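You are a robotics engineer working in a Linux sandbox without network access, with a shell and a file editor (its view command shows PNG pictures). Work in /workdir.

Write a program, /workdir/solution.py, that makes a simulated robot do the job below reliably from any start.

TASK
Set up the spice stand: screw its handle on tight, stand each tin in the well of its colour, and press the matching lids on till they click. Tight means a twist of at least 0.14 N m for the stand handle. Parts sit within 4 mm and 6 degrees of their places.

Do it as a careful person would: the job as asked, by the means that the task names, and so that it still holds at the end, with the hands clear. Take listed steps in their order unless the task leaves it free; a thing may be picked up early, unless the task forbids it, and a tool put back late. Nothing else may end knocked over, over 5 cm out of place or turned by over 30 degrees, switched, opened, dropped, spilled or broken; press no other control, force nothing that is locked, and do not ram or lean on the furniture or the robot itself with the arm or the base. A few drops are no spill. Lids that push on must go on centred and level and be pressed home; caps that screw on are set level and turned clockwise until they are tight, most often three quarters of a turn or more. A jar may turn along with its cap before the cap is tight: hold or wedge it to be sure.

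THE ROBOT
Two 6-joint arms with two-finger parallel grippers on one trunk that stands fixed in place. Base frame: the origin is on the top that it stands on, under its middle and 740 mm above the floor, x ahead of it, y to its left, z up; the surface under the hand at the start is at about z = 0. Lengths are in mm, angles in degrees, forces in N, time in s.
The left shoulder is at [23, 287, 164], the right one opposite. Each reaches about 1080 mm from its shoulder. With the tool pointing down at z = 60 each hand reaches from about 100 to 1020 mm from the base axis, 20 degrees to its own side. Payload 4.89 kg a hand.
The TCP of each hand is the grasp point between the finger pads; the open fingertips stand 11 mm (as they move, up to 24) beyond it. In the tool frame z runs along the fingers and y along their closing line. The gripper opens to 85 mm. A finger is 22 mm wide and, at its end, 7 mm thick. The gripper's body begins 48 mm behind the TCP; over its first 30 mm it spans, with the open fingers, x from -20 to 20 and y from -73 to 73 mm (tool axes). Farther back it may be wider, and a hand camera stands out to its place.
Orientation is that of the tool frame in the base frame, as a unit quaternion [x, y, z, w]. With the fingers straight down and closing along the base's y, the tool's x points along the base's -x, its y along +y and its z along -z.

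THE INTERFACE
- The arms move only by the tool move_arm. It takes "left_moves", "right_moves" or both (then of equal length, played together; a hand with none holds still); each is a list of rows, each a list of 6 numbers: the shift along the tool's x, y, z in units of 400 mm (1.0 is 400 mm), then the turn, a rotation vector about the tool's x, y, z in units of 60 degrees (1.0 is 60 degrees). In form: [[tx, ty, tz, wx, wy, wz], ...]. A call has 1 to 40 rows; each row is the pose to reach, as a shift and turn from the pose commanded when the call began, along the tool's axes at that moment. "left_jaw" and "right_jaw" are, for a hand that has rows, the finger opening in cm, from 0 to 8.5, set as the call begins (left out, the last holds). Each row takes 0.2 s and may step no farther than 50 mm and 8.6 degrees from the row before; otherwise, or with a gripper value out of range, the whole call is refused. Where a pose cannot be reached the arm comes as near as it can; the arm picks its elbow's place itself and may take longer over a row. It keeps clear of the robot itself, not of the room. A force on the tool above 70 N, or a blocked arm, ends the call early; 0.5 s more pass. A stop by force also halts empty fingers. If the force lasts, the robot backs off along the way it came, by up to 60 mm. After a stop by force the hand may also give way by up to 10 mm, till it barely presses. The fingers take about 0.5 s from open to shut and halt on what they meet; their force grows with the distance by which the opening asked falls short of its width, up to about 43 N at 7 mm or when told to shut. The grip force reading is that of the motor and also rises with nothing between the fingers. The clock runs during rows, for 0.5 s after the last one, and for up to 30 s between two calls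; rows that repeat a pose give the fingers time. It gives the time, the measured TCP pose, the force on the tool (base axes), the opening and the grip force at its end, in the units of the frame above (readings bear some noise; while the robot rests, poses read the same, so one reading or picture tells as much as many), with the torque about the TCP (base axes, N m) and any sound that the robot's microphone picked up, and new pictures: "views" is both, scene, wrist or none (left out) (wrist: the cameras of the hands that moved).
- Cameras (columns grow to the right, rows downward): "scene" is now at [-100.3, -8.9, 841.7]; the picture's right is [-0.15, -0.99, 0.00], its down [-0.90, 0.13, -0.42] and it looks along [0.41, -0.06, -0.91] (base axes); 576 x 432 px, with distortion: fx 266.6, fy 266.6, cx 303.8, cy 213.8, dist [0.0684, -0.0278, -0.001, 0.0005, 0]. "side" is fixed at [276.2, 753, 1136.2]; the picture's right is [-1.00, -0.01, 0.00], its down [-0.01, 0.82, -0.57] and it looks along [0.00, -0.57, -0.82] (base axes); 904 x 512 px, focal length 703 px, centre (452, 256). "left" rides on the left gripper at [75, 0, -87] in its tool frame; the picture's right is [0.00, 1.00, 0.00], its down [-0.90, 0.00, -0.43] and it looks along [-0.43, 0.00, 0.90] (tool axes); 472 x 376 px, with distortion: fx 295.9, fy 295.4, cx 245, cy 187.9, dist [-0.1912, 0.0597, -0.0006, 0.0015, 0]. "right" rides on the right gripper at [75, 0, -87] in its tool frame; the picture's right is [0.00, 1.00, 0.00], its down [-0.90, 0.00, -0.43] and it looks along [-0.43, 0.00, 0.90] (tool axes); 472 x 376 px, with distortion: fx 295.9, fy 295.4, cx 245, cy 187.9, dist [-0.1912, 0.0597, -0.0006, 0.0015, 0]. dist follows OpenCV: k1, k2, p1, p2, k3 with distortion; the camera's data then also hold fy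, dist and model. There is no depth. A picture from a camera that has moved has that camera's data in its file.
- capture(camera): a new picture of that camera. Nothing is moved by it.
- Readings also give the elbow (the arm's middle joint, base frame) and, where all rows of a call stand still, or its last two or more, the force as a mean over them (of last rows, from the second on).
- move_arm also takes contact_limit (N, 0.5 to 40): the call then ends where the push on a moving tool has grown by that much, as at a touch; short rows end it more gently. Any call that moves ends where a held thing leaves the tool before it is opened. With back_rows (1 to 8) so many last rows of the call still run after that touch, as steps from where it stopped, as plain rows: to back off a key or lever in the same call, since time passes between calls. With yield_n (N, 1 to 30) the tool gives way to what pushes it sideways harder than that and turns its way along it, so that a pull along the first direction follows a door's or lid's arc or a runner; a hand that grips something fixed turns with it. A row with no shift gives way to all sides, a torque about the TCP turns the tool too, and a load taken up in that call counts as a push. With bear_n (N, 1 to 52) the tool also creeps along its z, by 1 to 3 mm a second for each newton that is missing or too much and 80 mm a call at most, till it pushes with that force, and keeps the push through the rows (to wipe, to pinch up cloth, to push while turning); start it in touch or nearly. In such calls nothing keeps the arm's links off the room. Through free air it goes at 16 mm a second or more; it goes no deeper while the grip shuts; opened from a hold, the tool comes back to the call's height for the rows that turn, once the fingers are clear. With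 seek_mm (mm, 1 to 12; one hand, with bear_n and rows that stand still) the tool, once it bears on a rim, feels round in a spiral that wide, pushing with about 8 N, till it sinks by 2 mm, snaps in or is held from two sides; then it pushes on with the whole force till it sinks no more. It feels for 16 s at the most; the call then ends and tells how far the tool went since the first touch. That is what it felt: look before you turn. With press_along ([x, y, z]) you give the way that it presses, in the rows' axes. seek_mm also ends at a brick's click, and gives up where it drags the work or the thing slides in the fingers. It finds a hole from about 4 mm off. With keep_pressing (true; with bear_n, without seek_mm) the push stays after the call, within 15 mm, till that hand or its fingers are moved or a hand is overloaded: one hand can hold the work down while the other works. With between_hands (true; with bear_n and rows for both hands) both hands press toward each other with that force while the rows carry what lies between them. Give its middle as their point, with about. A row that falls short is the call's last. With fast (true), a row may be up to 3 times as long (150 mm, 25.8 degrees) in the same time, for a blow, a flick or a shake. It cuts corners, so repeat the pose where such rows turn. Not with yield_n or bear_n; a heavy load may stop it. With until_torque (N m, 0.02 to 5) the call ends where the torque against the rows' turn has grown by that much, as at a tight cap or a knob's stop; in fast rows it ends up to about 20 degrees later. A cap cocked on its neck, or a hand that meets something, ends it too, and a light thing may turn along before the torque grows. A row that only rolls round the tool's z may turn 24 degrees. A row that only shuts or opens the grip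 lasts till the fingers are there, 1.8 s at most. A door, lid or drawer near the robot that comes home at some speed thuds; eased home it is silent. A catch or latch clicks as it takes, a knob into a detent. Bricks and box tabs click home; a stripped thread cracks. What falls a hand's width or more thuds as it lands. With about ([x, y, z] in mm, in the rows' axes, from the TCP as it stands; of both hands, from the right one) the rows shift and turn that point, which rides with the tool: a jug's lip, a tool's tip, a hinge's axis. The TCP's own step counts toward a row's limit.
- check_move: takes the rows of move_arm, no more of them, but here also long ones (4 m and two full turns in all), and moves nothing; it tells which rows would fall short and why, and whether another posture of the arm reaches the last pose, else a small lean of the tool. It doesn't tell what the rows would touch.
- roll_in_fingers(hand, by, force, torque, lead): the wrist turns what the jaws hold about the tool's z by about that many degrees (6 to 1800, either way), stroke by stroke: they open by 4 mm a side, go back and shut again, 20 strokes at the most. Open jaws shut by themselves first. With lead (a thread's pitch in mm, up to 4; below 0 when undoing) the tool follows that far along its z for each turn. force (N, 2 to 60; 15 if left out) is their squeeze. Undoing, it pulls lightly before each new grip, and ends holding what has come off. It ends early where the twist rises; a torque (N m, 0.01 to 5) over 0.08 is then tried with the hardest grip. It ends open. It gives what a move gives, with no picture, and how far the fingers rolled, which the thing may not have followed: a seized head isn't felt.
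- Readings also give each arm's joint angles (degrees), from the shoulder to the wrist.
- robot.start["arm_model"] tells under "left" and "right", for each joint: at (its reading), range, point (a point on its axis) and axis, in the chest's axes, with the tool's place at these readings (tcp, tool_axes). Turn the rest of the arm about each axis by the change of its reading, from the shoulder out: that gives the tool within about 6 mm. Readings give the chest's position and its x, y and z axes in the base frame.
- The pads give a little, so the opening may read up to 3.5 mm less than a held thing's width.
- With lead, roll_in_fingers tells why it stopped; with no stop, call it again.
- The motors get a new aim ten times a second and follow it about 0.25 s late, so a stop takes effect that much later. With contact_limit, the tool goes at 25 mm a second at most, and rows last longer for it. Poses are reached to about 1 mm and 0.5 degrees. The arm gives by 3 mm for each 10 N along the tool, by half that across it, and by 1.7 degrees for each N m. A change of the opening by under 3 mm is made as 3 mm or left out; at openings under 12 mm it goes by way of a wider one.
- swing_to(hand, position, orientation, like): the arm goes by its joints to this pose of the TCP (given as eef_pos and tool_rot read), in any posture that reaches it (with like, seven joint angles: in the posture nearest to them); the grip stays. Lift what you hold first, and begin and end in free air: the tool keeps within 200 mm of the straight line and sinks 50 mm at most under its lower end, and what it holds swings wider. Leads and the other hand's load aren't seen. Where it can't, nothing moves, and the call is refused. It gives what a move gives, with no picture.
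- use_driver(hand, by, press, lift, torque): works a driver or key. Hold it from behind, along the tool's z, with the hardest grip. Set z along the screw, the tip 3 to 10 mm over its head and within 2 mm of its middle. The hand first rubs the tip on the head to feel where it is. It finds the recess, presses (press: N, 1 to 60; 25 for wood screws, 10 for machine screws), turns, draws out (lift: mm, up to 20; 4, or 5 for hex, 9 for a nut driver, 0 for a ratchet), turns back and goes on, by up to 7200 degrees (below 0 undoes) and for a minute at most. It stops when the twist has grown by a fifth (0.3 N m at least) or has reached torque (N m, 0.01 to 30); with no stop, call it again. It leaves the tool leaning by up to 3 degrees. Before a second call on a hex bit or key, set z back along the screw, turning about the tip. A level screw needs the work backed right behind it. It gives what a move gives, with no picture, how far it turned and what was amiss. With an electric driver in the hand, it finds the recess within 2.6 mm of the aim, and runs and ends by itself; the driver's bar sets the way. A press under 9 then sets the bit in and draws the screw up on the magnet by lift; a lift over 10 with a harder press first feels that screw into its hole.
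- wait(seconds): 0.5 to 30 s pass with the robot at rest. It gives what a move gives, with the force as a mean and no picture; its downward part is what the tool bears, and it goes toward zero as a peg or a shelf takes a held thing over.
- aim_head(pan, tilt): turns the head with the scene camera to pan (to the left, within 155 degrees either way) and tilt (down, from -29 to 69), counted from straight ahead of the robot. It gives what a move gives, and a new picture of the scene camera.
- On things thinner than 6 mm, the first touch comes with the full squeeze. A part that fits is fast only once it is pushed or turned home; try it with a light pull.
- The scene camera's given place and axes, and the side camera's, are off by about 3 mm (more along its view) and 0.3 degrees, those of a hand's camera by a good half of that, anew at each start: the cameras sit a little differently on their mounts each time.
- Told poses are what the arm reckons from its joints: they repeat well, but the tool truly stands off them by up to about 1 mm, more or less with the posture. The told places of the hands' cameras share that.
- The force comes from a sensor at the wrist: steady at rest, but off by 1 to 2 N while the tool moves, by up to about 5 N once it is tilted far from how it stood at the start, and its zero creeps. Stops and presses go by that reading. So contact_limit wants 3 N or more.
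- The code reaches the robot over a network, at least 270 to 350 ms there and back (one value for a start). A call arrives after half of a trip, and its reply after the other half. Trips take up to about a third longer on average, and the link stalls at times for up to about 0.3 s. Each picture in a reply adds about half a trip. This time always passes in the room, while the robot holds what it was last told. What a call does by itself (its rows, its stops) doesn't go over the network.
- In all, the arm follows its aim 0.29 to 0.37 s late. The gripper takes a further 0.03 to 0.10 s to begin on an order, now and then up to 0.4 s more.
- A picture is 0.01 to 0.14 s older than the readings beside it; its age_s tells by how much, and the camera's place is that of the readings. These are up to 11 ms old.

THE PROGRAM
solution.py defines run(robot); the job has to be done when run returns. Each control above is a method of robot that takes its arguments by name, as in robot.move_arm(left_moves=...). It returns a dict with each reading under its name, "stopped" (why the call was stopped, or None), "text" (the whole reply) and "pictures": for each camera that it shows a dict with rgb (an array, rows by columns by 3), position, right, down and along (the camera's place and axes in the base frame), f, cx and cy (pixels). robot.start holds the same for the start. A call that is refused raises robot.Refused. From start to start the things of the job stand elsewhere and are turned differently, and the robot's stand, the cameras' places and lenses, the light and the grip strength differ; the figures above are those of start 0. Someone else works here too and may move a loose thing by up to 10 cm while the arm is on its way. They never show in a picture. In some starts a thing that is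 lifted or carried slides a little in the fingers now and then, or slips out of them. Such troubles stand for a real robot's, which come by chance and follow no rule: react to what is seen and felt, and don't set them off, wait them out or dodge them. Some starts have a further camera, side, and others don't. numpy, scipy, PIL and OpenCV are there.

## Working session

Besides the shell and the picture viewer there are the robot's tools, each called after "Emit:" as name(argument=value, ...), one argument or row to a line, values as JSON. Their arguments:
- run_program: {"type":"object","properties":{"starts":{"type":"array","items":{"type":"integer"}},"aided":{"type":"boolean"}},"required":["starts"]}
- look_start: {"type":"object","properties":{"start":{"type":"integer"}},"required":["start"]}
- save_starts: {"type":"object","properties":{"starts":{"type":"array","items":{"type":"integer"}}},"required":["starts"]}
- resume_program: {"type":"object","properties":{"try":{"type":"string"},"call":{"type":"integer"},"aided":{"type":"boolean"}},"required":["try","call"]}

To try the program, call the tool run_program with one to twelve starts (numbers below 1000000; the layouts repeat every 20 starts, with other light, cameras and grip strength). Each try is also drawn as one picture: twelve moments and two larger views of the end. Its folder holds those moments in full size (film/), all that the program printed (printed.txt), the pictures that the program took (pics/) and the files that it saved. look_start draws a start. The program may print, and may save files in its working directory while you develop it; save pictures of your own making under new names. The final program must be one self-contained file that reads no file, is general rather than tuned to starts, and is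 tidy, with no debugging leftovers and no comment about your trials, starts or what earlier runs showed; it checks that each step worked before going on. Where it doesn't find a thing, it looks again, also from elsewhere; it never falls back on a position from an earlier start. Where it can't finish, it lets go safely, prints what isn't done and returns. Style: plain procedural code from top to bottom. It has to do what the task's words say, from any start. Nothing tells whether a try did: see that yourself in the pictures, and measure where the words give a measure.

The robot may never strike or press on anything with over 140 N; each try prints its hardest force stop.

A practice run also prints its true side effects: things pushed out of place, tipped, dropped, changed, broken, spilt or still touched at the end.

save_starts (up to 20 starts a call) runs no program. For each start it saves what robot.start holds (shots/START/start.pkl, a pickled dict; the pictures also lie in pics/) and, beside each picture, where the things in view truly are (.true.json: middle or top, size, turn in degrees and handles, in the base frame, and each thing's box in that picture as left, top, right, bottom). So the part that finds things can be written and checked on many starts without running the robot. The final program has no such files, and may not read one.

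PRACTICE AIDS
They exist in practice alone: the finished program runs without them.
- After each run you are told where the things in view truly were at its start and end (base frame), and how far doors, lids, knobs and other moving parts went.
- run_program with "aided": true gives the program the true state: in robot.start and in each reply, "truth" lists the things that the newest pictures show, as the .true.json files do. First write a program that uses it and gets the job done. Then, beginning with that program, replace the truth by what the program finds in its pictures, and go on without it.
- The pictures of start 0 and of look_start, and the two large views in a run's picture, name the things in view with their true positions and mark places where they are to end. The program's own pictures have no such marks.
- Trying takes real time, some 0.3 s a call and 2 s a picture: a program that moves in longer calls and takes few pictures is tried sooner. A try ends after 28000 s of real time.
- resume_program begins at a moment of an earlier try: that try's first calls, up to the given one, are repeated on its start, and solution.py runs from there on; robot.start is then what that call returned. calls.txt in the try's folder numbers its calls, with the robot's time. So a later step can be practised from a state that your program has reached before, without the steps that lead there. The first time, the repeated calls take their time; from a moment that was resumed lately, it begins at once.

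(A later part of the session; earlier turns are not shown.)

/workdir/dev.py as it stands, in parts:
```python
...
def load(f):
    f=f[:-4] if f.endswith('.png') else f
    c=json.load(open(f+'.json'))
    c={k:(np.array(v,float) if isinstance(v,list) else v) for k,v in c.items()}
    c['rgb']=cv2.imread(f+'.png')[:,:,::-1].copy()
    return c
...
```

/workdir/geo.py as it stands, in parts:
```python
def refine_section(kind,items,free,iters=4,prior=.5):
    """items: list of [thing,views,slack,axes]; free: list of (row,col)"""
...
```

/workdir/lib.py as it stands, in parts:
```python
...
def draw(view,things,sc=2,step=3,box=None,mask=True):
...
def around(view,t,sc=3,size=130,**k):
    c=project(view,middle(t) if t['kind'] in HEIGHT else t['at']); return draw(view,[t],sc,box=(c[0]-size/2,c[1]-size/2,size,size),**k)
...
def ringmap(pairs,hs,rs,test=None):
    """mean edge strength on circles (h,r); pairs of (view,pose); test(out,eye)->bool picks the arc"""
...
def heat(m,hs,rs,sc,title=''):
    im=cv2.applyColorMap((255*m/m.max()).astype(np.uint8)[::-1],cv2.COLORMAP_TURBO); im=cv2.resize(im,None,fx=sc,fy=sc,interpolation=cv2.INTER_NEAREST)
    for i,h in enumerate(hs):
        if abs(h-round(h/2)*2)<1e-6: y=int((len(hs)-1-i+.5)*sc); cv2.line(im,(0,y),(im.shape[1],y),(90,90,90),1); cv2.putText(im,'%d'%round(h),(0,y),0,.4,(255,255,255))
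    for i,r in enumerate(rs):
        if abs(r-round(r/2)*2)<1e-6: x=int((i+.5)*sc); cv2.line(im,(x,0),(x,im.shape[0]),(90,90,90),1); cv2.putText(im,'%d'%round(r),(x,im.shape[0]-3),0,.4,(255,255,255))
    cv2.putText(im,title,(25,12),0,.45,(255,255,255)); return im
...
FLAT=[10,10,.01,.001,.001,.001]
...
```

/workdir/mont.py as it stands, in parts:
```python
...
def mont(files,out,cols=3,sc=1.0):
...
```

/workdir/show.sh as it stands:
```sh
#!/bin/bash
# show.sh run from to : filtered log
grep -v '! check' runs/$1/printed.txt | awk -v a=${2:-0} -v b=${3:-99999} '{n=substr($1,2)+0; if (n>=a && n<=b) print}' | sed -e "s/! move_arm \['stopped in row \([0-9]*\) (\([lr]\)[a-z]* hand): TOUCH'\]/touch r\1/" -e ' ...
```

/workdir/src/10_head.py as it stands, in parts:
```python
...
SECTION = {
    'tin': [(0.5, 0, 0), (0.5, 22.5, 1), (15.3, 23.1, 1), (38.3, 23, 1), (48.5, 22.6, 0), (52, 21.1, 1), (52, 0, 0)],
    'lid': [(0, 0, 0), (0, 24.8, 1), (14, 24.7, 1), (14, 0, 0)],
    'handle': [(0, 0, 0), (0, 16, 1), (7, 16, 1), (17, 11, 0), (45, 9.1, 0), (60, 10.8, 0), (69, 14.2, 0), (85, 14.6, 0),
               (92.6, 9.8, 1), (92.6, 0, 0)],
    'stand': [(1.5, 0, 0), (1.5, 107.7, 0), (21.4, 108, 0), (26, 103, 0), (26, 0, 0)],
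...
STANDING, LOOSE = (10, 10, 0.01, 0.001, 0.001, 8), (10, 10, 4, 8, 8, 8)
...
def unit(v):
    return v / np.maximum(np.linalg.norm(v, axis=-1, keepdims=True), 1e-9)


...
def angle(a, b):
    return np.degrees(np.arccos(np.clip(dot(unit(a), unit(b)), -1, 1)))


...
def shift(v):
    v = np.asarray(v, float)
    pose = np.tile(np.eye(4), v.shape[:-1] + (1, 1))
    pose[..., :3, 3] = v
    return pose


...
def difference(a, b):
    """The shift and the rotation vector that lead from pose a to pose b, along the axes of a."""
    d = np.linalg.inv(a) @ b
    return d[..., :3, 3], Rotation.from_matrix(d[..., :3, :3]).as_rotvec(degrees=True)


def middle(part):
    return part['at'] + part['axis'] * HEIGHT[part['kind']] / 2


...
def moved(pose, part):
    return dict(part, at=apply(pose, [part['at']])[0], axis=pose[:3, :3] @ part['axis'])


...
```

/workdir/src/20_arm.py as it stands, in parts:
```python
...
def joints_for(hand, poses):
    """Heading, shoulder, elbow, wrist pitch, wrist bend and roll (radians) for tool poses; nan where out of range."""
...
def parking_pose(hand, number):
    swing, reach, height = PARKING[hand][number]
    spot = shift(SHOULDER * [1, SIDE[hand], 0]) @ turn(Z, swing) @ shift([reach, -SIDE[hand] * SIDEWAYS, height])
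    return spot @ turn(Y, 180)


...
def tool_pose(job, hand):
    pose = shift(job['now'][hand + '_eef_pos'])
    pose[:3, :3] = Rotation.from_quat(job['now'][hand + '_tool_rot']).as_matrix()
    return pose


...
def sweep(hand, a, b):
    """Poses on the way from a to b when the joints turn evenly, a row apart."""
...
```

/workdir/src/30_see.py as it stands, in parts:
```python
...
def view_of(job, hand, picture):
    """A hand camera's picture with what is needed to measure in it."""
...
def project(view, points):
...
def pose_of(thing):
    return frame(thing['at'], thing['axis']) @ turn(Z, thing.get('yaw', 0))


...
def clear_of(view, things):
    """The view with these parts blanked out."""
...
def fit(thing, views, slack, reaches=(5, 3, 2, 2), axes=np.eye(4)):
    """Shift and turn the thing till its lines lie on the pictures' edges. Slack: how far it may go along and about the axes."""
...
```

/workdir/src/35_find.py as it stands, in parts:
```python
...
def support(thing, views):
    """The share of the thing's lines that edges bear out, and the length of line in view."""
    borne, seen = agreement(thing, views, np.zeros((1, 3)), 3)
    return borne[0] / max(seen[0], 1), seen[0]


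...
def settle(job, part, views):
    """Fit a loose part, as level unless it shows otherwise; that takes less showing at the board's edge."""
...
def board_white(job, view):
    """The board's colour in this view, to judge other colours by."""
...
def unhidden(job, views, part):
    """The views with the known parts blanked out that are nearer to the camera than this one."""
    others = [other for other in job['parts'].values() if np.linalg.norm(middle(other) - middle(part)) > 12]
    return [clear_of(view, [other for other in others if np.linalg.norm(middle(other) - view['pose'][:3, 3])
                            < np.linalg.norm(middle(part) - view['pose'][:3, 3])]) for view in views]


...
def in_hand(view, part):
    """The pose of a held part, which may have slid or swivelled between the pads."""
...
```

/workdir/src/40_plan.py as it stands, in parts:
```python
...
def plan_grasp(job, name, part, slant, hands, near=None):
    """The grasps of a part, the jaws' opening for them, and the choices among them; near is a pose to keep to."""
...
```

```bash
cd /workdir && ./show.sh 013_start0 524 910 | grep -v 'seat False \[143' | head -150 | cut -c1-130; grep '! check' runs/013_start0/printed.txt | head -1 | cut -c1-400; sed -n '100,104p' runs/013_start0/calls.txt | cut -c1-600
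```

```text
[526 713s] in hand [-0.4 0.1 -0. ] swivel 0.1 0.7 [145.1,198.0,84.7] tilt 0
[529 717s] in hand [0.4 0.1 0. ] swivel 0.0 0.64 [298.7,-57.1,215.8] tilt 25
[532 721s] in hand [-0.4 -0.1 0.2] swivel 0.0 0.59 [323.3,175.2,42.0] tilt 0
[535 726s] touch r4 [325.6,174.6,37.9] F [0.2,0.7,-0.1] Mz -0.02 w 50.4
[537 730s] set down [326. 175. 98.]
[537 730s] == put_on white lid FAILED
[542 736s] examine green lid True [337.3,-204.5,17.0] tilt 0,0.79 true [337.0,-205.0,17.0] 0
[544 738s] examine green lid True [337.3,-204.5,17.0] tilt 0,0.8 true [337.0,-205.0,17.0] 0
[549 746s] in hand [-0.1 0.6 -0.6] swivel 0.4 0.78 [336.9,-204.3,47.7] tilt 0
[549 746s] pick green lid 0 right 50.9
[553 750s] in hand [ 0.3 -0.8 -0. ] swivel 0.0 0.73 [357.1,-8.4,135.8] tilt 0
[553 750s] seat True [356.7 -6.9 63. ] stand [290.1 -36.5 10. ] -275.3 0.88
[555 752s] in hand [ 0.2 -0.2 -0.1] swivel 0.0 0.72 [356.8,-7.7,91.6] tilt 0
[555 752s] seat True [356.7 -7. 63. ] stand [290.1 -36.7 10. ] -275.3 0.87
[557 756s] touch r8 [357.1,-6.3,95.2] F [0.0,-0.1,0.4] Mz 0.0 w 50.9
[557 756s] CAUGHT 9.5 off [ 0. -0.1] F [0.0,-0.1,0.4]
[561 760s] in hand [-0.3 0.2 0. ] swivel 0.0 0.73 [356.6,-6.2,135.8] tilt 0
[561 760s] seat True [356.7 -7. 63. ] stand [290.2 -36.6 10. ] -275.2 0.89
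[563 762s] in hand [-0.1 -0. -0.1] swivel 0.1 0.72 [356.7,-7.0,91.0] tilt 0
[563 762s] seat True [356.8 -6.9 63. ] stand [290.3 -36.6 10. ] -275.2 0.89
[568 772s] touch r6 [356.7,-6.5,87.7] F [-0.7,-0.5,1.0] Mz -0.01 w 50.9
[568 772s] short 2.0 off [0.1 0.2] F [-0.7,-0.5,1.0]
[569 775s] ! move_arm [heard: snap,stopped in row 13 right hand: TOUCH] [357.3,-6.1,86.6] F [-0.6,-0.2,1.4] Mz -0.01 w 50.9
[573 780s] in place green lid True [357.1,-6.9,70.0] tilt 0 0.79 true [356.0,-7.0,70.0] 0
[573 780s] == put_on green lid True
[577 785s] examine red lid True [469.7,-339.8,15.2] tilt 20,0.82 true [469.0,-340.0,14.0] 17
[579 787s] examine red lid True [469.6,-339.8,15.6] tilt 20,0.83 true [469.0,-340.0,14.0] 17
[584 796s] in hand [ 0.4 0.8 -0.6] swivel 0.0 0.72 [469.3,-338.1,46.0] tilt 20
[584 796s] pick red lid 0 right 50.9
[589 802s] in hand [ 0.2 -1.3 0.1] swivel 0.3 0.71 [351.0,-79.3,134.4] tilt 1
[589 802s] seat False [349.9 -79. 63. ] stand [290.7 -36.7 10. ] -275.1 0.85
[593 805s] in hand [ 0.9 -0.4 -0.6] swivel 0.2 0.7 [280.3,-17.5,215.1] tilt 26
[596 809s] in hand [ 0.1 -0.3 0.2] swivel 0.0 0.74 [226.0,150.5,41.5] tilt 0
[599 815s] touch r7 [223.5,151.3,35.7] F [-0.3,-0.1,0.2] Mz 0.0 w 50.9
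[601 818s] set down [223. 151. 96.]
[601 818s] == put_on red lid FAILED
[606 827s] examine red lid True [224.6,150.0,17.0] tilt 0,0.76 true [225.0,151.0,17.0] 0
[608 830s] examine red lid True [224.6,150.0,17.0] tilt 0,0.77 true [225.0,151.0,17.0] 0
[613 838s] in hand [-0.4 -0.3 -0.4] swivel 0.1 0.81 [224.3,150.0,46.6] tilt 0
[613 838s] pick red lid 0 left 50.4
[619 844s] in hand [ 0.5 -0.1 -0. ] swivel 0.3 0.76 [350.5,-78.1,136.5] tilt 0
[619 844s] seat False [349.9 -79. 63. ] stand [290.7 -36.7 10. ] -275.1 0.5
[622 847s] in hand [ 1.3 -0.3 -1.6] swivel 3.2 0.74 [309.9,-48.3,215.9] tilt 29
[625 850s] in hand [-0.7 0.5 0.1] swivel 0.0 0.72 [349.0,-80.6,135.9] tilt 0
[625 850s] seat False [348.1 -79.9 63. ] stand [289.1 -37.4 10. ] -275.4 0.89
[628 853s] in hand [ 0.2 -0.2 -0.1] swivel 0.1 0.76 [308.5,-48.4,216.3] tilt 29
[631 856s] in hand [-0.4 -0.1 0.1] swivel 0.0 0.7 [348.1,-80.4,136.1] tilt 0
[631 856s] seat False [348.3 -79.8 63. ] stand [289.3 -37.3 10. ] -275.3 0.9
[634 859s] in hand [ 0.3 0.2 -0. ] swivel 0.0 0.75 [309.2,-48.5,216.3] tilt 29
[637 862s] in hand [-0.5 -0.3 0.1] swivel 0.1 0.75 [348.6,-80.3,135.6] tilt 0
[637 862s] seat False [348.5 -79.6 63. ] stand [289.5 -37.1 10. ] -275.3 0.84
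[640 865s] in hand [0.9 0.2 0.1] swivel 0.0 0.75 [309.4,-48.6,216.0] tilt 29
[643 869s] in hand [-0.5 0.1 -0.2] swivel 0.0 0.73 [400.2,-199.5,41.5] tilt 0
[646 874s] touch r5 [400.3,-200.5,35.8] F [-0.1,0.4,0.4] Mz -0.04 w 50.4
[648 877s] set down [ 398. -198. 96.]
[648 877s] == put_on red lid FAILED
[655 887s] examine red lid True [401.4,-199.2,17.0] tilt 0,0.79 true [401.0,-200.0,17.0] 0
[657 889s] examine red lid True [401.5,-199.2,17.0] tilt 0,0.8 true [401.0,-200.0,17.0] 0
[662 897s] in hand [ 0.2 0.5 -0.7] swivel 0.3 0.75 [401.2,-199.0,46.7] tilt 0
[662 897s] pick red lid 0 right 50.9
[666 901s] in hand [-0.3 0.6 0.6] swivel 1.2 0.67 [349.5,-79.5,135.9] tilt 1
[666 901s] seat False [348.4 -79.6 63. ] stand [289.4 -37.1 10. ] -275.3 0.52
[670 905s] in hand [ 1.6 0.1 -0.4] swivel 2.4 0.72 [300.6,-54.7,215.0] tilt 24
[674 908s] in hand [-0.1 0.1 0.1] swivel 0.8 0.73 [351.0,-78.7,135.3] tilt 1
[674 908s] seat False [350. -78.4 63. ] stand [290.8 -36.1 10. ] -275.1 0.83
[678 912s] in hand [ 0.5 -0.4 -0.2] swivel 0.4 0.72 [301.9,-53.7,215.1] tilt 25
[682 915s] in hand [-0.6 0.3 -0.1] swivel 0.5 0.75 [350.1,-78.7,136.3] tilt 1
[682 915s] seat False [349.7 -78.1 63. ] stand [290.5 -35.8 10. ] -275.1 0.87
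[686 919s] in hand [-0.1 -0.4 0. ] swivel 0.1 0.7 [310.4,-45.7,215.5] tilt 25
[690 922s] in hand [0.3 0.1 0. ] swivel 0.5 0.74 [349.3,-77.7,134.8] tilt 1
[690 922s] seat False [349.8 -78.3 63. ] stand [290.6 -36. 10. ] -275.1 0.86
[694 926s] in hand [ 1.3 0.4 -2.4] swivel 3.7 0.79 [302.6,-53.7,217.7] tilt 29
[697 929s] in hand [ 0.2 -0.1 0.2] swivel 0.1 0.76 [399.7,-200.3,42.1] tilt 0
[700 934s] touch r4 [400.0,-202.6,35.5] F [0.0,0.2,0.3] Mz 0.0 w 50.9
[702 938s] set down [ 398. -198. 95.]
[702 938s] == put_on red lid FAILED
[705 940s] examine red lid True [400.9,-202.0,17.0] tilt 0,0.83 true [400.0,-203.0,17.0] 0
[707 942s] examine red lid True [400.7,-202.2,17.0] tilt 0,0.81 true [400.0,-203.0,17.0] 0
[712 949s] in hand [ 0.1 0.9 -0.3] swivel 0.1 0.79 [400.8,-202.1,47.8] tilt 0
[712 949s] pick red lid 0 right 49.9
[716 953s] in hand [-0.3 0.3 -0.2] swivel 0.2 0.76 [349.9,-78.0,135.3] tilt 0
[716 953s] seat False [350. -78.1 63. ] stand [290.9 -35.8 10. ] -275.1 0.79
[719 956s] in hand [ 1. -0.2 -2. ] swivel 3.7 0.78 [303.7,-54.2,217.2] tilt 29
[723 960s] in hand [-0.6 0.2 0.2] swivel 0.1 0.72 [350.3,-79.6,135.9] tilt 0
[723 960s] seat False [350.2 -78.4 63. ] stand [290.9 -36.2 10. ] -275.0 0.82
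[727 963s] in hand [ 0.7 -0. -0.1] swivel 0.0 0.77 [304.7,-55.1,217.2] tilt 29
[731 967s] in hand [-1. -0.1 1.6] swivel 3.4 0.76 [349.4,-79.9,134.1] tilt 3
[731 967s] seat False [350.2 -78.2 63. ] stand [290.9 -36.1 10. ] -275.0 0.81
[735 970s] in hand [-0. 0.1 -0. ] swivel 0.5 0.72 [303.9,-54.5,215.5] tilt 26
[739 974s] in hand [-0.1 -0.2 0.3] swivel 0.4 0.76 [350.1,-79.3,135.4] tilt 0
[739 974s] seat False [350.3 -78.3 63. ] stand [291. -36.1 10. ] -275.0 0.79
[742 977s] in hand [0.5 0.1 0. ] swivel 0.4 0.73 [303.4,-55.5,214.8] tilt 26
[745 981s] in hand [-0.3 -0.2 0. ] swivel 0.1 0.8 [399.1,-200.2,42.2] tilt 0
[748 987s] touch r8 [399.6,-200.1,33.6] F [-0.1,0.0,0.4] Mz -0.01 w 49.9
[750 990s] set down [ 400. -200. 94.]
[750 990s] == put_on red lid FAILED
[753 995s] examine yellow lid True [383.6,-389.5,18.8] tilt 28,0.81 true [382.0,-390.0,17.0] 0
[756 998s] examine yellow lid True [384.6,-390.2,18.4] tilt 2,0.83 true [382.0,-390.0,17.0] 0
[759 1001s] examine yellow lid True [383.8,-389.4,18.5] tilt 5,0.85 true [382.0,-390.0,17.0] 0
[767 1001s] NO ROUTE right [ 381. -389. 110.] [ 381. -383. 110.]
[769 1010s] NO ROUTE left [445. 450. 290.] [ 381. -383. 110.]
[777 1010s] NO ROUTE right [ 367. -537. 290.] [ 381. -383. 110.]
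[777 1010s] NO ROUTE left [445. 450. 290.] [ 381. -383. 110.]
[780 1019s] examine yellow lid True [384.2,-390.2,20.7] tilt 6,0.83 true [382.0,-390.0,17.0] 0
[782 1021s] examine yellow lid True [383.9,-390.3,20.5] tilt 5,0.81 true [382.0,-390.0,17.0] 0
[787 1029s] in hand [ 0.1 -1. -0. ] swivel 0.6 0.72 [383.8,-390.0,50.5] tilt 5
[787 1029s] pick yellow lid 0 right 50.9
[790 1033s] in hand [ 0.6 -0.6 0.1] swivel 0.2 0.71 [286.5,-107.8,137.1] tilt 0
[790 1033s] seat True [ 283.7 -107.9 63. ] stand [290.8 -36. 10. ] -275.1 0.86
[792 1035s] in hand [ 0. 0.2 -0. ] swivel 0.3 0.71 [283.3,-108.2,90.6] tilt 1
[792 1035s] seat True [ 284. -107.9 63. ] stand [290.8 -36.2 10. ] -275.1 0.85
[796 1041s] touch r4 [282.0,-108.1,99.0] F [-0.2,-0.1,0.1] Mz 0.0 w 50.9
[796 1041s] CAUGHT 12.4 off [-0.1 0.1] F [-0.2,-0.1,0.1]
[800 1046s] in hand [-1.1 0.4 0.1] swivel 4.6 0.65 [284.0,-106.7,136.4] tilt 5
[800 1046s] seat True [ 283.1 -107.6 63. ] stand [290.6 -36.1 10. ] -275.1 0.82
[802 1048s] in hand [-0.5 -0. 0. ] swivel 0.2 0.71 [283.0,-107.3,90.4] tilt 0
[802 1048s] seat True [ 282.9 -107.7 63. ] stand [290.5 -36.2 10. ] -275.2 0.83
[806 1055s] touch r7 [282.2,-108.9,98.1] F [-0.2,-0.3,-0.3] Mz 0.0 w 50.9
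[806 1055s] CAUGHT 11.4 off [-1. -0.2] F [-0.2,-0.3,-0.3]
[809 1058s] in hand [ 0.7 -0.3 1. ] swivel 0.7 0.6 [283.8,-108.0,89.8] tilt 0
[809 1058s] seat True [ 283.3 -107.3 63. ] stand [290.7 -36.2 10. ] -275.0 0.83
[814 1067s] touch r5 [282.1,-109.7,91.0] F [-0.4,-1.1,0.8] Mz 0.0 w 50.9
[814 1067s] short 3.3 off [ 0.9 -0.2] F [-0.4,-1.1,0.8]
[815 1070s] ! move_arm [heard: snap,stopped in row 12 right hand: TOUCH] [282.4,-109.5,89.6] F [-0.4,-1.0,1.4] Mz 0.02 w 50.9
[819 1075s] in place yellow lid True [283.5,-106.1,70.0] tilt 0 0.74 true [283.0,-107.0,70.0] 0
[819 1075s] == put_on yellow lid True
[822 1079s] examine purple lid True [309.6,-295.6,17.0] tilt 0,0.81 true [309.0,-296.0,17.0] 0
[824 1081s] examine purple lid True [309.7,-295.5,17.0] tilt 0,0.81 true [309.0,-296.0,17.0] 0
[829 1089s] in hand [ 0.3 -0.1 -0.4] swivel 0.2 0.71 [310.0,-295.9,47.3] tilt 0
[829 1089s] pick purple lid 0 right 50.4
[834 1095s] in hand [ 1.8 -1.2 -1.6] swivel 3.1 0.72 [229.3,-66.8,137.0] tilt 3
[834 1095s] seat False [226.3 -67.1 63. ] stand [290.3 -36.2 10. ] -275.0 0.77
[838 1098s] in hand [ 0.4 0.6 -0.2] swivel 0.6 0.79 [272.1,-24.2,216.7] tilt 28
[841 1102s] in hand [-1.3 -0. 0.3] swivel 0.4 0.75 [348.9,-348.5,40.7] tilt 1
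[844 1108s] touch r6 [349.4,-349.7,34.8] F [-0.9,-0.4,0.4] Mz 0.0 w 50.4
[846 1111s] set down [ 349. -352. 95.]
[846 1111s] == put_on purple lid FAILED
[849 1114s] examine purple lid True [350.5,-349.6,17.0] tilt 0,0.79 true [349.0,-350.0,17.0] 0
[851 1116s] examine purple lid True [350.5,-349.8,17.0] tilt 0,0.77 true [349.0,-350.0,17.0] 0
[856 1124s] in hand [ 0.5 -0.5 -0.2] swivel 0.2 0.7 [350.9,-350.3,47.6] tilt 0
[856 1124s] pick purple lid 0 right 50.4
[861 1131s] in hand [ 2.1 -0.1 -0.5] swivel 0.6 0.72 [227.9,-67.1,137.3] tilt 1
[861 1131s] seat False [226.3 -67.1 63. ] stand [290.3 -36.2 10. ] -275.0 0.71
[865 1134s] in hand [0.1 0.5 0.4] swivel 0.5 0.75 [272.4,-46.2,215.8] tilt 25
[869 1138s] in hand [-0. -0.4 -0.4] swivel 0.4 0.73 [226.8,-66.9,135.9] tilt 0
[869 1138s] seat False [226.4 -66.7 63. ] stand [290.4 -35.9 10. ] -275.1 0.79
[873 1141s] in hand [0. 0.4 0.1] swivel 0.2 0.76 [272.4,-46.2,215.5] tilt 25
[877 1145s] in hand [ 0.2 -0.6 -0.1] swivel 0.2 0.7 [225.9,-66.3,135.9] tilt 0
[877 1145s] seat False [226.4 -66.8 63. ] stand [290.4 -35.9 10. ] -275.0 0.75
[881 1148s] in hand [0. 0.5 0.3] swivel 0.4 0.76 [272.4,-46.0,215.7] tilt 25
[102 260s]      ! check left hand would fall short: row 25, 26, 27 (row 25: joint 6 at its end (1 is at the shoulder); short by 3.0 mm and 45.0 degrees; another posture of the arm reaches the last pose)
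100 256.6 s check_move
101 260.2 s move_arm
102 260.5 s check_move
103 260.8 s check_move
104 261.1 s check_move
```

```bash
cd /workdir && for d in runs/010_start3*; do echo $d $(stat -c %y $d/pics/*.png | sort | sed -n '1p;$p' | cut -c12-19); done; python3 - <<'E'
import pickle
s=pickle.load(open('/workdir/shots/0/start.pkl','rb'))
for j in s['arm_model']['left']['joints'] if 'joints' in s['arm_model']['left'] else [s['arm_model']['left']]: print(j)
E
ls runs/013_start0/pics | wc -l; ls runs/013_start0 | head -40 | tr '\n' ' '; ls runs/013_start0/pics | head -8; cat dev.py mont.py
```

```text
runs/010_start30 00:00:00 00:00:00
runs/010_start31 00:00:00 00:00:00
runs/010_start32 00:00:00 00:00:00
runs/010_start33 00:00:00 00:00:00
runs/010_start34 00:00:00 00:00:00
runs/010_start35 00:00:00 00:00:00
runs/010_start36 00:00:00 00:00:00
runs/010_start37 00:00:00 00:00:00
runs/010_start38 00:00:00 00:00:00
runs/010_start39 00:00:00 00:00:00
{'at': [15.44, 6.13, 0.0, 89.23, 95.46, 89.96, 15.53], 'range': [[-170.0, 170.0], [-95.0, 112.0], [0.0, 0.0], [2.0, 164.0], [-66.0, 273.0], [-170.0, 170.0], [-175.0, 175.0]], 'point': [[60.0, 420.0, 0.0], [23.3, 287.0, 0.0], [23.3, 287.0, 0.0], [101.9, 401.2, 422.6], [478.1, 297.3, 386.0], [444.3, 174.9, 386.0], [540.8, 148.1, 286.2]], 'axis': [[0.0, 0.0, -1.0], [0.2662, 0.9639, 0.0], [0.0, 0.0, 0.0], [0.2662, 0.9639, 0.0], [-0.2662, -0.9639, 0.0], [0.9639, -0.2662, 0.0019], [-0.0016, 0.0012, 1.0]], 'slides': [False, False, False, False, False, False, False], 'tcp': [541.0, 148.0, 144.2], 'tool_axes': [[-1.0, -0.0016, -0.0016], [-0.0016, 1.0, -0.0012], [0.0016, -0.0012, -1.0]]}
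394
calls.txt film film.png log.pk pics printed.txt solution.py state_252.pk state_277.pk state_301.pk state_326.pk state_352.pk state_409.pk state_453.pk state_46.pk state_495.pk state_537.pk state_573.pk state_601.pk state_648.pk state_702.pk state_750.pk state_819.pk state_846.pk state_897.pk state_924.pk state_970.pk state_99.pk 000_left.json
000_left.png
000_right.json
000_right.png
000_scene.json
000_scene.png
000_side.json
000_side.png
import json,cv2,numpy as np
def load(f):
    f=f[:-4] if f.endswith('.png') else f
    c=json.load(open(f+'.json'))
    c={k:(np.array(v,float) if isinstance(v,list) else v) for k,v in c.items()}
    c['rgb']=cv2.imread(f+'.png')[:,:,::-1].copy()
    return c
def proj(c,P):
    P=np.asarray(P,float); d=P-c['position']
    z=d@c['along']; x=d@c['right']/z; y=d@c['down']/z
    k1,k2,p1,p2,_=c.get('dist',np.zeros(5)); r=x*x+y*y; g=1+k1*r+k2*r*r
    return np.stack([c['cx']+c['f']*(x*g+2*p1*x*y+p2*(r+2*x*x)),c['cy']+c.get('fy',c['f'])*(y*g+p1*(r+2*y*y)+2*p2*x*y)],-1)
def plane(c,o,u,v,w,h,res):
    a=(np.arange(int(w/res))*res-w/2); b=(np.arange(int(h/res))*res-h/2)
    P=np.array(o,float)+a[None,:,None]*np.array(u,float)+b[:,None,None]*np.array(v,float)
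    m=proj(c,P).astype(np.float32)
    return cv2.remap(c['rgb'],m[...,0],m[...,1],cv2.INTER_CUBIC)[:,:,::-1].copy()
def grid(im,res,step=10):
    h,w=im.shape[:2]
    for k in range(-30,31):
        x=int(w/2+k*step/res);y=int(h/2+k*step/res)
        cv2.line(im,(x,0),(x,12 if k%5 else 24),(255,255,0),1);cv2.line(im,(0,y),(12 if k%5 else 24,y),(255,255,0),1)
        for j in range(-30,31):
            cv2.circle(im,(x,int(h/2+j*step/res)),1,(255,255,0),-1)
    return im
import sys,cv2,numpy as np
def mont(files,out,cols=3,sc=1.0):
    ims=[]
    for f in files:
        im=cv2.imread(f) if isinstance(f,str) else f.copy()
        if sc!=1: im=cv2.resize(im,None,fx=sc,fy=sc,interpolation=cv2.INTER_CUBIC if sc>1 else cv2.INTER_AREA)
        if isinstance(f,str): cv2.putText(im,f.split('/')[-1],(3,14),0,0.5,(0,255,255),1)
        ims.append(im)
    H=max(i.shape[0] for i in ims);W=max(i.shape[1] for i in ims)
    ims=[cv2.copyMakeBorder(i,0,H-i.shape[0],0,W-i.shape[1],0) for i in ims]
    while len(ims)%cols: ims.append(np.zeros_like(ims[0]))
    cv2.imwrite(out,np.vstack([np.hstack(ims[i:i+cols]) for i in range(0,len(ims),cols)]))
if __name__=='__main__':
    mont(sys.argv[4:],sys.argv[1],int(sys.argv[2]),float(sys.argv[3]))
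```

```bash
cd /workdir && ls runs/013_start0/pics | sed -n '9,16p;385,394p' | tr '\n' ' '; cat >> lib.py <<'E'
import pickle
_L={}
def runlog(run):
    if run not in _L:
        log=pickle.load(open(f'/workdir/runs/{run}/log.pk','rb'))
        fs=[f for f in sorted(glob.glob(f'/workdir/runs/{run}/pics/*.png')) if '/000_' not in f and ('left' in f or 'right' in f)]
        fs=fs[len(fs)-len(log):] if len(fs)>len(log) else fs
        for l,f in zip(log,fs): l['file']=f
        _L[run]={l['n']:l for l in log}
    return _L[run]
def shot(run,n):
    l=runlog(run)[n]; job=pickle.loads(pickle.dumps(l['job']))
    v=view_of(job,l['hand'],dev.load(l['file'])); v['white']=board_white(job,v); v['n']=n
    return job,v,l['truth']
def label(im,t):
    im=np.ascontiguousarray(im); cv2.putText(im,str(t),(3,14),0,.5,(0,0,0),3); cv2.putText(im,str(t),(3,14),0,.5,(0,255,255),1); return im
E
cat > /tmp/a.py <<'E'
exec(open('/workdir/lib.py').read())
R='013_start0'
print(list(runlog(R))[:20],runlog(R)[414]['file'])
job=pickle.load(open(f'runs/{R}/state_99.pk','rb'))['job']
poses,op,ch=plan_grasp(job,'white tin',job['parts']['white tin'],60,('left','right'))
print(ch)
a=parking_pose('left',0); b=poses[ch[0][2]]@shift(-75*Z)
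print(np.degrees(joints_for('left',a)).round(),np.degrees(joints_for('left',b)).round())
print(np.linalg.norm(difference(a,sweep('left',a,b))[1],axis=1).round())
ims=[]
for n,name in ((414,'white lid'),(753,'yellow lid'),(756,'yellow lid'),(782,'yellow lid')):
    job,v,T=shot(R,n); j2=shot(R,n+2 if n==414 else {753:756,756:759,782:787}[n])[0]
    p=job['parts'][name]; p=settle(job,p,[v])
    ims+= [label(around(v,p,3,100,mask=False),n)]
    ims+= [label(around(dict(v),dict(p),3,100,mask=False,step=100),n)]
mont(ims,'v/a.png',4)
E
python3 /tmp/a.py
```

```text
008_left.json 008_left.png 012_left.json 012_left.png 016_left.json 016_left.png 023_right.json 023_right.png 977_right.json 977_right.png 982_right.json 982_right.png 984_right.json 984_right.png 989_right.json 989_right.png 992_right.json 992_right.png [7, 10, 14, 19, 22, 26, 29, 32, 35, 40, 43, 46, 51, 53, 58, 61, 71, 73, 78, 81] /workdir/runs/013_start0/pics/407_right.png
[('left', 0, np.int64(18)), ('left', 0, np.int64(19))]
[ 25. -18. 113.  -0.  -0.   0.] [-17. -20. 142.  28. -11. 160.]
[  7.  15.  22.  30.  37.  45.  52.  59.  67.  74.  82.  89.  96. 104.
 111. 119. 126. 133. 141. 148. 155. 163. 170. 177. 175. 168. 161.]
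```

```bash
cd /workdir && cat > /tmp/a.py <<'E'
exec(open('/workdir/lib.py').read())
R='013_start0'
log=pickle.load(open(f'/workdir/runs/{R}/log.pk','rb'))
fs=[os.path.basename(f) for f in sorted(glob.glob(f'/workdir/runs/{R}/pics/*.png')) if '/000_' not in f]
print(len(log),len(fs))
print([(l['n'],l['hand'][0]) for l in log][:40]); print([f[:5] for f in fs][:40])
print([(l['n'],l['hand'][0]) for l in log][-12:]); print([f[:5] for f in fs][-12:])
E
python3 /tmp/a.py; ls runs/013_start0/pics | grep -v '^[0-9][0-9][0-9]_'; tail -3 runs/013_start0/calls.txt; sed -n '1,14p' runs/013_start0/calls.txt
```

```text
193 193
[(7, 'l'), (10, 'l'), (14, 'l'), (19, 'r'), (22, 'r'), (26, 'r'), (29, 'r'), (32, 'r'), (35, 'r'), (40, 'l'), (43, 'l'), (46, 'l'), (51, 'r'), (53, 'r'), (58, 'r'), (61, 'r'), (71, 'r'), (73, 'r'), (78, 'r'), (81, 'r'), (83, 'r'), (99, 'r'), (232, 'l'), (234, 'l'), (239, 'l'), (242, 'l'), (244, 'l'), (252, 'l'), (255, 'l'), (257, 'l'), (262, 'l'), (267, 'l'), (269, 'l'), (277, 'l'), (280, 'l'), (282, 'l'), (287, 'l'), (291, 'l'), (293, 'l'), (301, 'l')]
['008_l', '012_l', '016_l', '023_r', '026_r', '031_r', '035_r', '038_r', '042_r', '048_l', '052_l', '056_l', '063_r', '065_r', '071_r', '075_r', '087_r', '089_r', '095_r', '099_r', '1000_', '1002_', '1007_', '1012_', '1014_', '101_r', '1025_', '123_r', '259_l', '262_l', '267_l', '270_l', '272_l', '281_l', '285_l', '287_l', '292_l', '297_l', '300_l', '308_l']
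[(914, 'r'), (924, 'r'), (928, 'r'), (930, 'r'), (935, 'r'), (938, 'r'), (946, 'r'), (948, 'r'), (953, 'r'), (958, 'r'), (960, 'r'), (970, 'r')]
['942_r', '945_r', '953_r', '955_r', '960_r', '965_r', '967_r', '977_r', '982_r', '984_r', '989_r', '992_r']
1000_right.json
1000_right.png
1002_right.json
1002_right.png
1007_right.json
1007_right.png
1012_right.json
1012_right.png
1014_right.json
1014_right.png
1025_right.json
1025_right.png
971 1280.9 s check_move
972 1281.2 s check_move
973 1286.0 s move_arm
1 1.9 s move_arm
2 3.5 s move_arm
3 3.8 s check_move
4 5.6 s move_arm
5 5.9 s check_move
6 8.1 s move_arm
7 8.5 s capture
8 9.0 s check_move
9 11.0 s move_arm
10 11.3 s capture
11 11.8 s check_move
12 12.2 s check_move
13 15.3 s move_arm
14 15.7 s capture
```

```bash
cd /workdir && sed -i "s|fs=\[f for f in sorted(glob.glob(f'/workdir/runs/{run}/pics/\*.png'))|fs=[f for f in sorted(glob.glob(f'/workdir/runs/{run}/pics/*.png'),key=lambda f:int(os.path.basename(f).split('_')[0]))|" lib.py && cat > /tmp/a.py <<'E'
exec(open('/workdir/lib.py').read())
R='013_start0'
ims=[]
for n,name in ((414,'white lid'),(753,'yellow lid'),(756,'yellow lid'),(782,'yellow lid')):
    job,v,T=shot(R,n)
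    p=job['parts'][name]; p=settle(job,p,[v])
    ims+= [label(around(v,p,3,100,mask=False),f"{n} {angle(p['axis'],Z):.0f}")]
    c=project(v,middle(p))
    ims+= [draw(v,[],3,box=(c[0]-50,c[1]-50,100,100),mask=False)]
mont(ims,'v/a.png',4)
E
python3 /tmp/a.py
```

```text
(no output)
```

View /workdir/v/a.png

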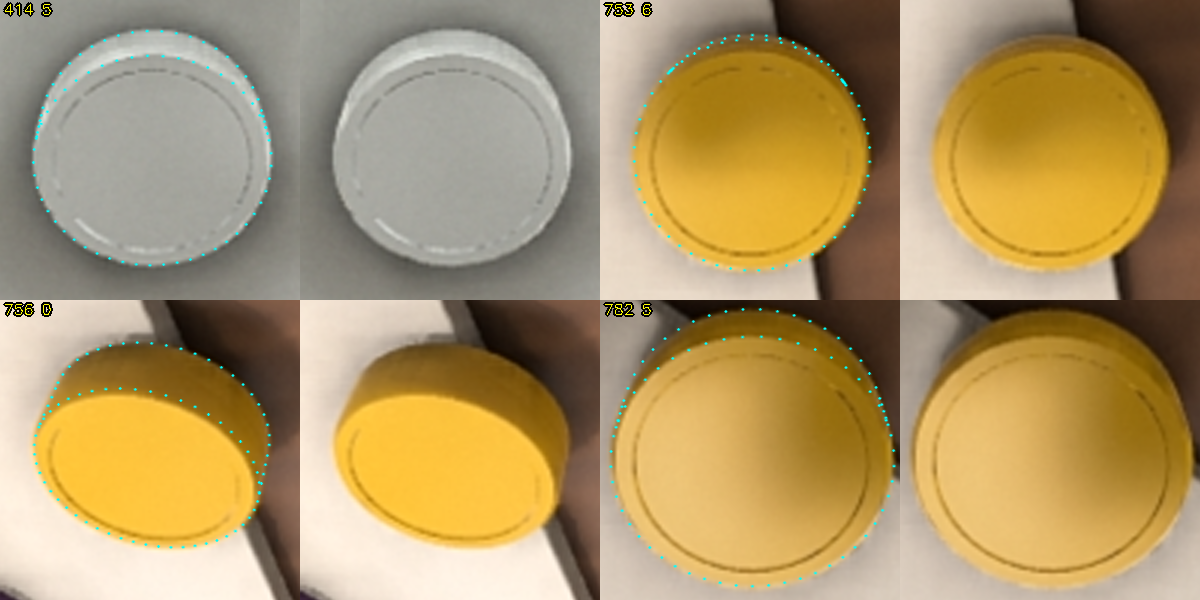

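```bash
cd /workdir && cat geo.py; cat > /tmp/a.py <<'E'
exec(open('/workdir/lib.py').read())
R='013_start0'
pairs=[]
for n,name in [(n,'white lid') for n in (357,370,372,414,416,456,458,498,500)]+[(n,'green lid') for n in (542,544)]+[(n,'red lid') for n in (606,608,655,657,705,707)]+[(n,'yellow lid') for n in (753,756,759,780,782)]+[(n,'purple lid') for n in (822,824,849,851)]+[(n,'black lid') for n in (928,930,946,948)]:
    job,v,T=shot(R,n)
    p={'kind':'lid','at':np.array(T[name]['centre'],float)-7*Z,'axis':Z}
    p=fit(p,[v],FLAT); pairs.append((v,pose_of(p)))
hs=np.arange(-3,18,.2); rs=np.arange(19,28,.1)
near=lambda o,e:o@unit(e*[1,1,0])>.5
far=lambda o,e:o@unit(e*[1,1,0])<-.5
side=lambda o,e:abs(o@unit(e*[1,1,0]))<.35
ims=[heat(cv2.resize(ringmap(pairs,hs,rs,t),None,fx=1,fy=1),hs,rs,4,nm) for nm,t in (('near',near),('far',far),('side',side))]
mont(ims,'v/a.png',3)
print(json.load(open('shots/0/pics/000_scene.true.json'))[7] if os.path.exists('shots/0/pics/000_scene.true.json') else T['red lid'])
print(T['red lid'],T['red tin'])
E
python3 /tmp/a.py
```

```text
def refine_section(kind,items,free,iters=4,prior=.5):
    """items: list of [thing,views,slack,axes]; free: list of (row,col)"""
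    for it in range(iters):
        S=np.array(SECTION[kind],float); H=np.eye(len(free))/prior**2; b=np.zeros(len(free)); res=[[] for _ in S]
        for item in items:
            t,vs,sl,ax=item; t=item[0]=fit(t,vs,sl,(3,2,2) if it==0 else (2,),ax); pose=pose_of(t)
            P,A,sc,m,w=map(np.concatenate,zip(*(measure(v,t,2) for v in vs)))
            if len(P)<10: continue
            L=(P-pose[:3,3])@pose[:3,:3]; Al=A@pose[:3,:3]; hr=np.c_[L[:,2],np.hypot(L[:,0],L[:,1])]
            d=np.linalg.norm(hr[:,None]-S[:,:2],axis=-1); share=(d<1e-3).astype(float)
            for i in np.flatnonzero(share.sum(1)==0):
                j=np.argmin(d[i,:-1]+d[i,1:]-np.linalg.norm(np.diff(S[:,:2],axis=0),axis=1)); share[i,j],share[i,j+1]=d[i,j+1]/(d[i,j]+d[i,j+1]),d[i,j]/(d[i,j]+d[i,j+1])
            g=np.stack([share[:,r]*sc*(Al[:,2] if c==0 else dot(Al,unit(L*[1,1,0]))) for r,c in free],1)
            piv=ax.copy(); piv[:3,3]=middle(t); R=np.c_[levers(P,A,sc,piv),g]; W=w/(1+(m/.8)**2)**2
            N=R.T@(R*W[:,None]); y=R.T@(W*m); A_=N[:6,:6]+np.diag(1/np.square(sl))
            H+=N[6:,6:]-N[6:,:6]@np.linalg.solve(A_,N[:6,6:]); b+=y[6:]-N[6:,:6]@np.linalg.solve(A_,y[:6])
            for r in range(len(S)): res[r].append(np.c_[m,w][share[:,r]==1])
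        for (r,c),x in zip(free,np.linalg.solve(H,b)): S[r,c]+=x
        SECTION[kind]=S
    print(kind,[tuple(round(float(x),2) for x in r) for r in S]); res=[np.vstack(r) for r in res]
    print('   rms',[(len(r),round(float(r[:,1].mean()),2),round(float(np.sqrt((r[:,1]*np.minimum(r[:,0]**2,1)).sum()/r[:,1].sum())),2)) for r in res if len(r)])Traceback (most recent call last):
  File "/tmp/a.py", line 14, in <module>
    print(json.load(open('shots/0/pics/000_scene.true.json'))[7] if os.path.exists('shots/0/pics/000_scene.true.json') else T['red lid'])
          ~~~~~~~~~~~~~~~~~~~~~~~~~~~~~~~~~~~~~~~~~~~~~~~~~~~^^^
KeyError: 7
```

View /workdir/v/a.png

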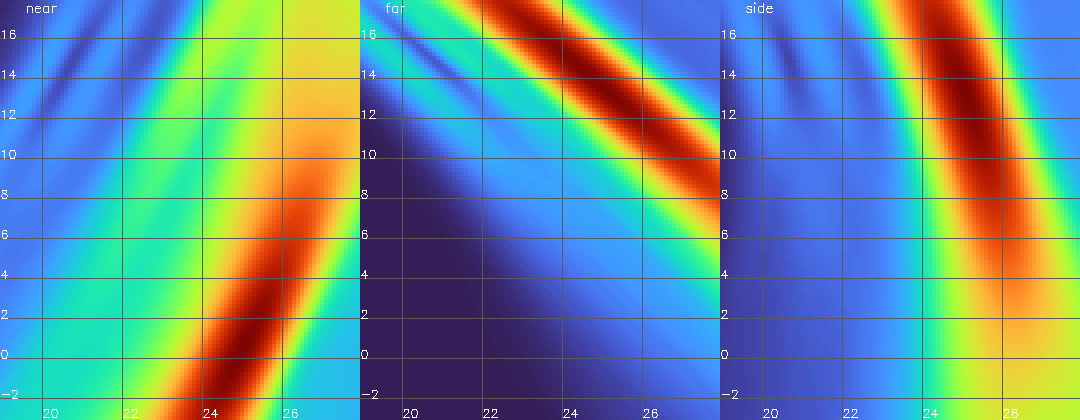

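```bash
cd /workdir && cat > /tmp/a.py <<'E'
exec(open('/workdir/lib.py').read()); exec(open('/workdir/geo.py').read())
R='013_start0'
items=[]
for n,name in [(n,'white lid') for n in (357,370,372,414,416,456,458,498,500)]+[(n,'green lid') for n in (542,544)]+[(n,'red lid') for n in (606,608,655,657,705,707)]+[(n,'yellow lid') for n in (753,756,759,780,782)]+[(n,'purple lid') for n in (822,824,849,851)]+[(n,'black lid') for n in (928,930,946,948)]:
    job,v,T=shot(R,n)
    p={'kind':'lid','at':np.array(T[name]['centre'],float)-7*Z,'axis':Z}
    items.append([p,[v],FLAT,np.eye(4)])
def report():
    o=[]
    for p,vs,_,_ in items:
        p=fit(p,vs,FLAT); l=fit(p,vs,LOOSE); o.append((middle(l)[2]-17,angle(l['axis'],Z),support(l,vs)[0],support(p,vs)[0]))
    o=np.array(o); print(o[:,0].round(1)); print(o[:,1].round(0)); print(o.mean(0).round(2),o.std(0).round(2),(o[:,2]-o[:,3]).max().round(2))
report()
SECTION['lid']=[(0,0,0),(0,24.9,1),(12.5,25.2,0),(14,23.8,1),(14,0,0)]
report()
refine_section('lid',items,[(1,1),(2,0),(2,1),(3,1)],5,1.0)
report()
refine_section('lid',items,[(1,0),(1,1),(2,0),(2,1),(3,1)],5,1.0)
report()
print(T['red lid'],T['red tin'])
E
python3 /tmp/a.py
```

```text
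[ 1.9  2.2  2.   3.   2.6  2.9  2.7  2.9  2.7 -0.5 -0.7 -0.5  0.5 -0.5
 -0.9 -1.   0.5  2.1  1.3  1.4  3.7  3.3 -0.6  0.4  0.2  0.5 -0.2  0.3
  1.   1.7]
[ 4.  3.  4.  4.  4.  4.  4.  5.  4. 13.  2.  4.  4. 13.  2.  2.  3.  7.
  2.  4.  6.  5.  3.  3.  3.  3.  0.  0. 13.  4.]
[1.17 4.49 0.8  0.72] [1.41 3.14 0.06 0.1 ] 0.22
[ 2.2  2.7  2.3  2.8  2.5  2.7  2.6  2.8  2.6 -0.5  1.  -0.4  1.3 -0.5
  0.9 -0.8  0.9  3.   1.1  1.1  3.3  3.2 -0.4  0.7  0.5  0.5  1.   1.8
  1.1  1.9]
[8. 8. 1. 1. 1. 1. 1. 1. 1. 1. 1. 0. 0. 1. 0. 2. 1. 7. 0. 4. 1. 1. 2. 2.
 2. 1. 1. 0. 1. 0.]
[1.47 1.62 0.74 0.68] [1.22 2.15 0.07 0.1 ] 0.15
lid [(0.0, 0.0, 0.0), (0.0, 25.33, 1.0), (12.0, 25.23, 0.0), (14.0, 24.26, 1.0), (14.0, 0.0, 0.0)]
   rms [(999, 0.75, 0.46), (946, 0.5, 0.5), (2524, 0.54, 0.57)]
[ 1.6  1.6  1.7  1.8  1.6  1.7  1.7  1.7  1.8 -1.6 -0.4 -1.5 -0.4 -1.7
 -0.5 -1.9 -0.4  3.7 -0.2  0.3  2.7  2.3 -1.4 -0.5 -0.7 -0.3 -0.2  0.4
  0.   0.6]
[8. 7. 0. 1. 1. 1. 1. 1. 1. 1. 1. 0. 0. 1. 1. 2. 1. 5. 1. 4. 2. 2. 2. 2.
 1. 0. 1. 1. 1. 1.]
[0.46 1.68 0.79 0.76] [1.43 1.86 0.06 0.08] 0.09
lid [(0.0, 0.0, 0.0), (-0.89, 25.13, 1.0), (11.81, 25.26, 0.0), (14.0, 24.27, 1.0), (14.0, 0.0, 0.0)]
   rms [(964, 0.74, 0.44), (855, 0.51, 0.5), (2518, 0.56, 0.56)]
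[ 2.   2.   1.9  2.   1.7  1.9  1.9  1.9  1.9 -1.6 -0.5 -1.4 -0.3 -1.7
 -0.6 -1.7 -0.3  3.6 -0.7  0.7  2.8  2.3 -1.2 -0.5 -0.5 -0.3 -0.3  0.2
  0.1  0.6]
[7. 7. 0. 1. 1. 1. 1. 1. 1. 1. 1. 0. 1. 1. 1. 2. 1. 5. 1. 4. 2. 2. 2. 2.
 1. 0. 1. 1. 1. 1.]
[0.52 1.69 0.79 0.76] [1.47 1.72 0.07 0.08] 0.1
{'name': 'red tin lid', 'centre': [400.0, -201.0, 17.0], 'size': [51.0, 51.0, 14.0], 'yaw': 77.0, 'tilt': 0, 'foot_top_z': [10.0, 24.0]} {'name': 'red spice tin', 'centre': [349.0, -79.0, 48.0], 'size': [46.0, 46.0, 52.0], 'yaw': 166.0, 'tilt': 0, 'foot_top_z': [22.0, 74.0]}
```

```bash
cd /workdir && python3 - <<'E'
import re
s=open('src/10_head.py').read()
s=s.replace("'lid': [(0, 0, 0), (0, 24.8, 1), (14, 24.7, 1), (14, 0, 0)],","'lid': [(0, 0, 0), (0, 25.3, 1), (12, 25.2, 0), (14, 24.25, 1), (14, 0, 0)],")
open('src/10_head.py','w').write(s)
E
cat > /tmp/a.py <<'E'
exec(open('/workdir/lib.py').read())
R='013_start0'
ims=[]
for n,name in ((589,'red'),(619,'red'),(792,'yellow'),(914,'purple'),(555,'green'),(960,'black')):
    job,v,T=shot(R,n); h=v['hand']
    p=in_hand(v,moved(tool_pose(job,h),job['load'][h]))
    ims+= [label(draw(v,[p,job['parts'][name+' tin']],1.6,box=(110,110,270,250),mask=True),f"{n} {angle(p['axis'],Z):.0f}")]
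mont(ims,'v/a.png',3)
E
python3 /tmp/a.py
```

```text
(no output)
```

View /workdir/v/a.png

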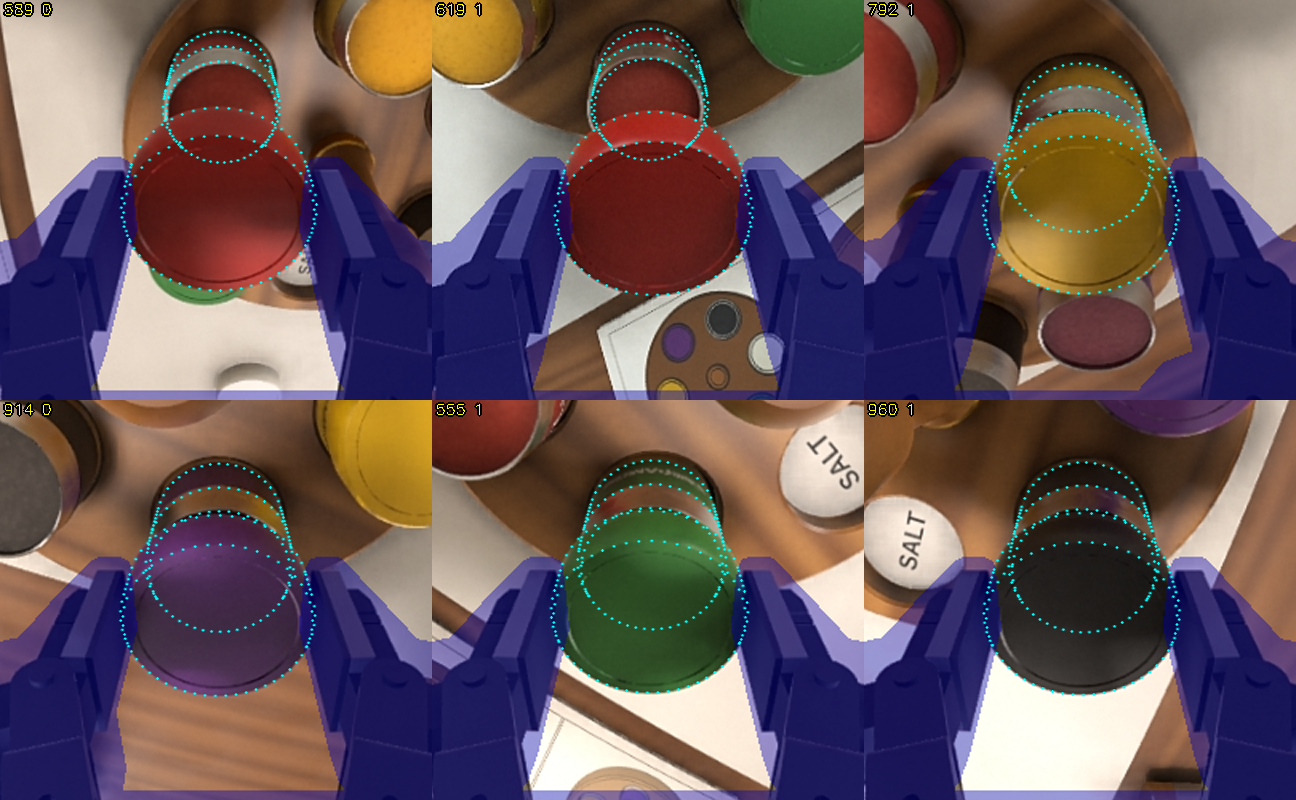

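```bash
cd /workdir && cat > /tmp/a.py <<'E'
exec(open('/workdir/lib.py').read())
R='013_start0'
ims=[]
for n,name in ((589,'red'),(619,'red'),(834,'purple'),(790,'yellow')):
    job,v,T=shot(R,n); h=v['hand']
    p=in_hand(v,moved(tool_pose(job,h),job['load'][h])); v=clear_of(v,[p])
    t=job['parts'][name+' tin']; m=unhidden(job,[v],t)
    f=fit(t,m,(3,3,.1,.001,.001,.001)); print(support(t,m),support(f,m),t['at'],f['at'])
    c=project(v,middle(t))
    ims+= [label(draw(m[0],[f],3,box=(c[0]-55,c[1]-40,110,100),mask=True,step=5),f"{n}")]
mont(ims,'v/a.png',4)
E
python3 /tmp/a.py
```

```text
(np.float64(0.66180774011233), np.float64(175.80773528892792)) (np.float64(0.7595674425691775), np.float64(172.99590028228602)) [349.86072769 -79.00880037  21.97875363] [349.80909547 -78.40476646  21.98018529]
(np.float64(0.5097487525349208), np.float64(181.2197997675051)) (np.float64(0.7511751779332941), np.float64(180.82102338498333)) [349.86072769 -79.00880037  21.97875363] [348.60704763 -80.09620419  21.98115426]
(np.float64(0.6164527294982519), np.float64(177.055423144489)) (np.float64(0.677472786636346), np.float64(175.99031356649684)) [226.34063389 -67.08865322  21.98203774] [226.70401113 -66.26281118  21.98303536]
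(np.float64(0.6440700453060775), np.float64(172.73609700134827)) (np.float64(0.7127097197183969), np.float64(173.26247758556954)) [ 284.59873606 -107.83033803   21.98318902] [ 283.8131029  -107.83962187   21.98395428]
```

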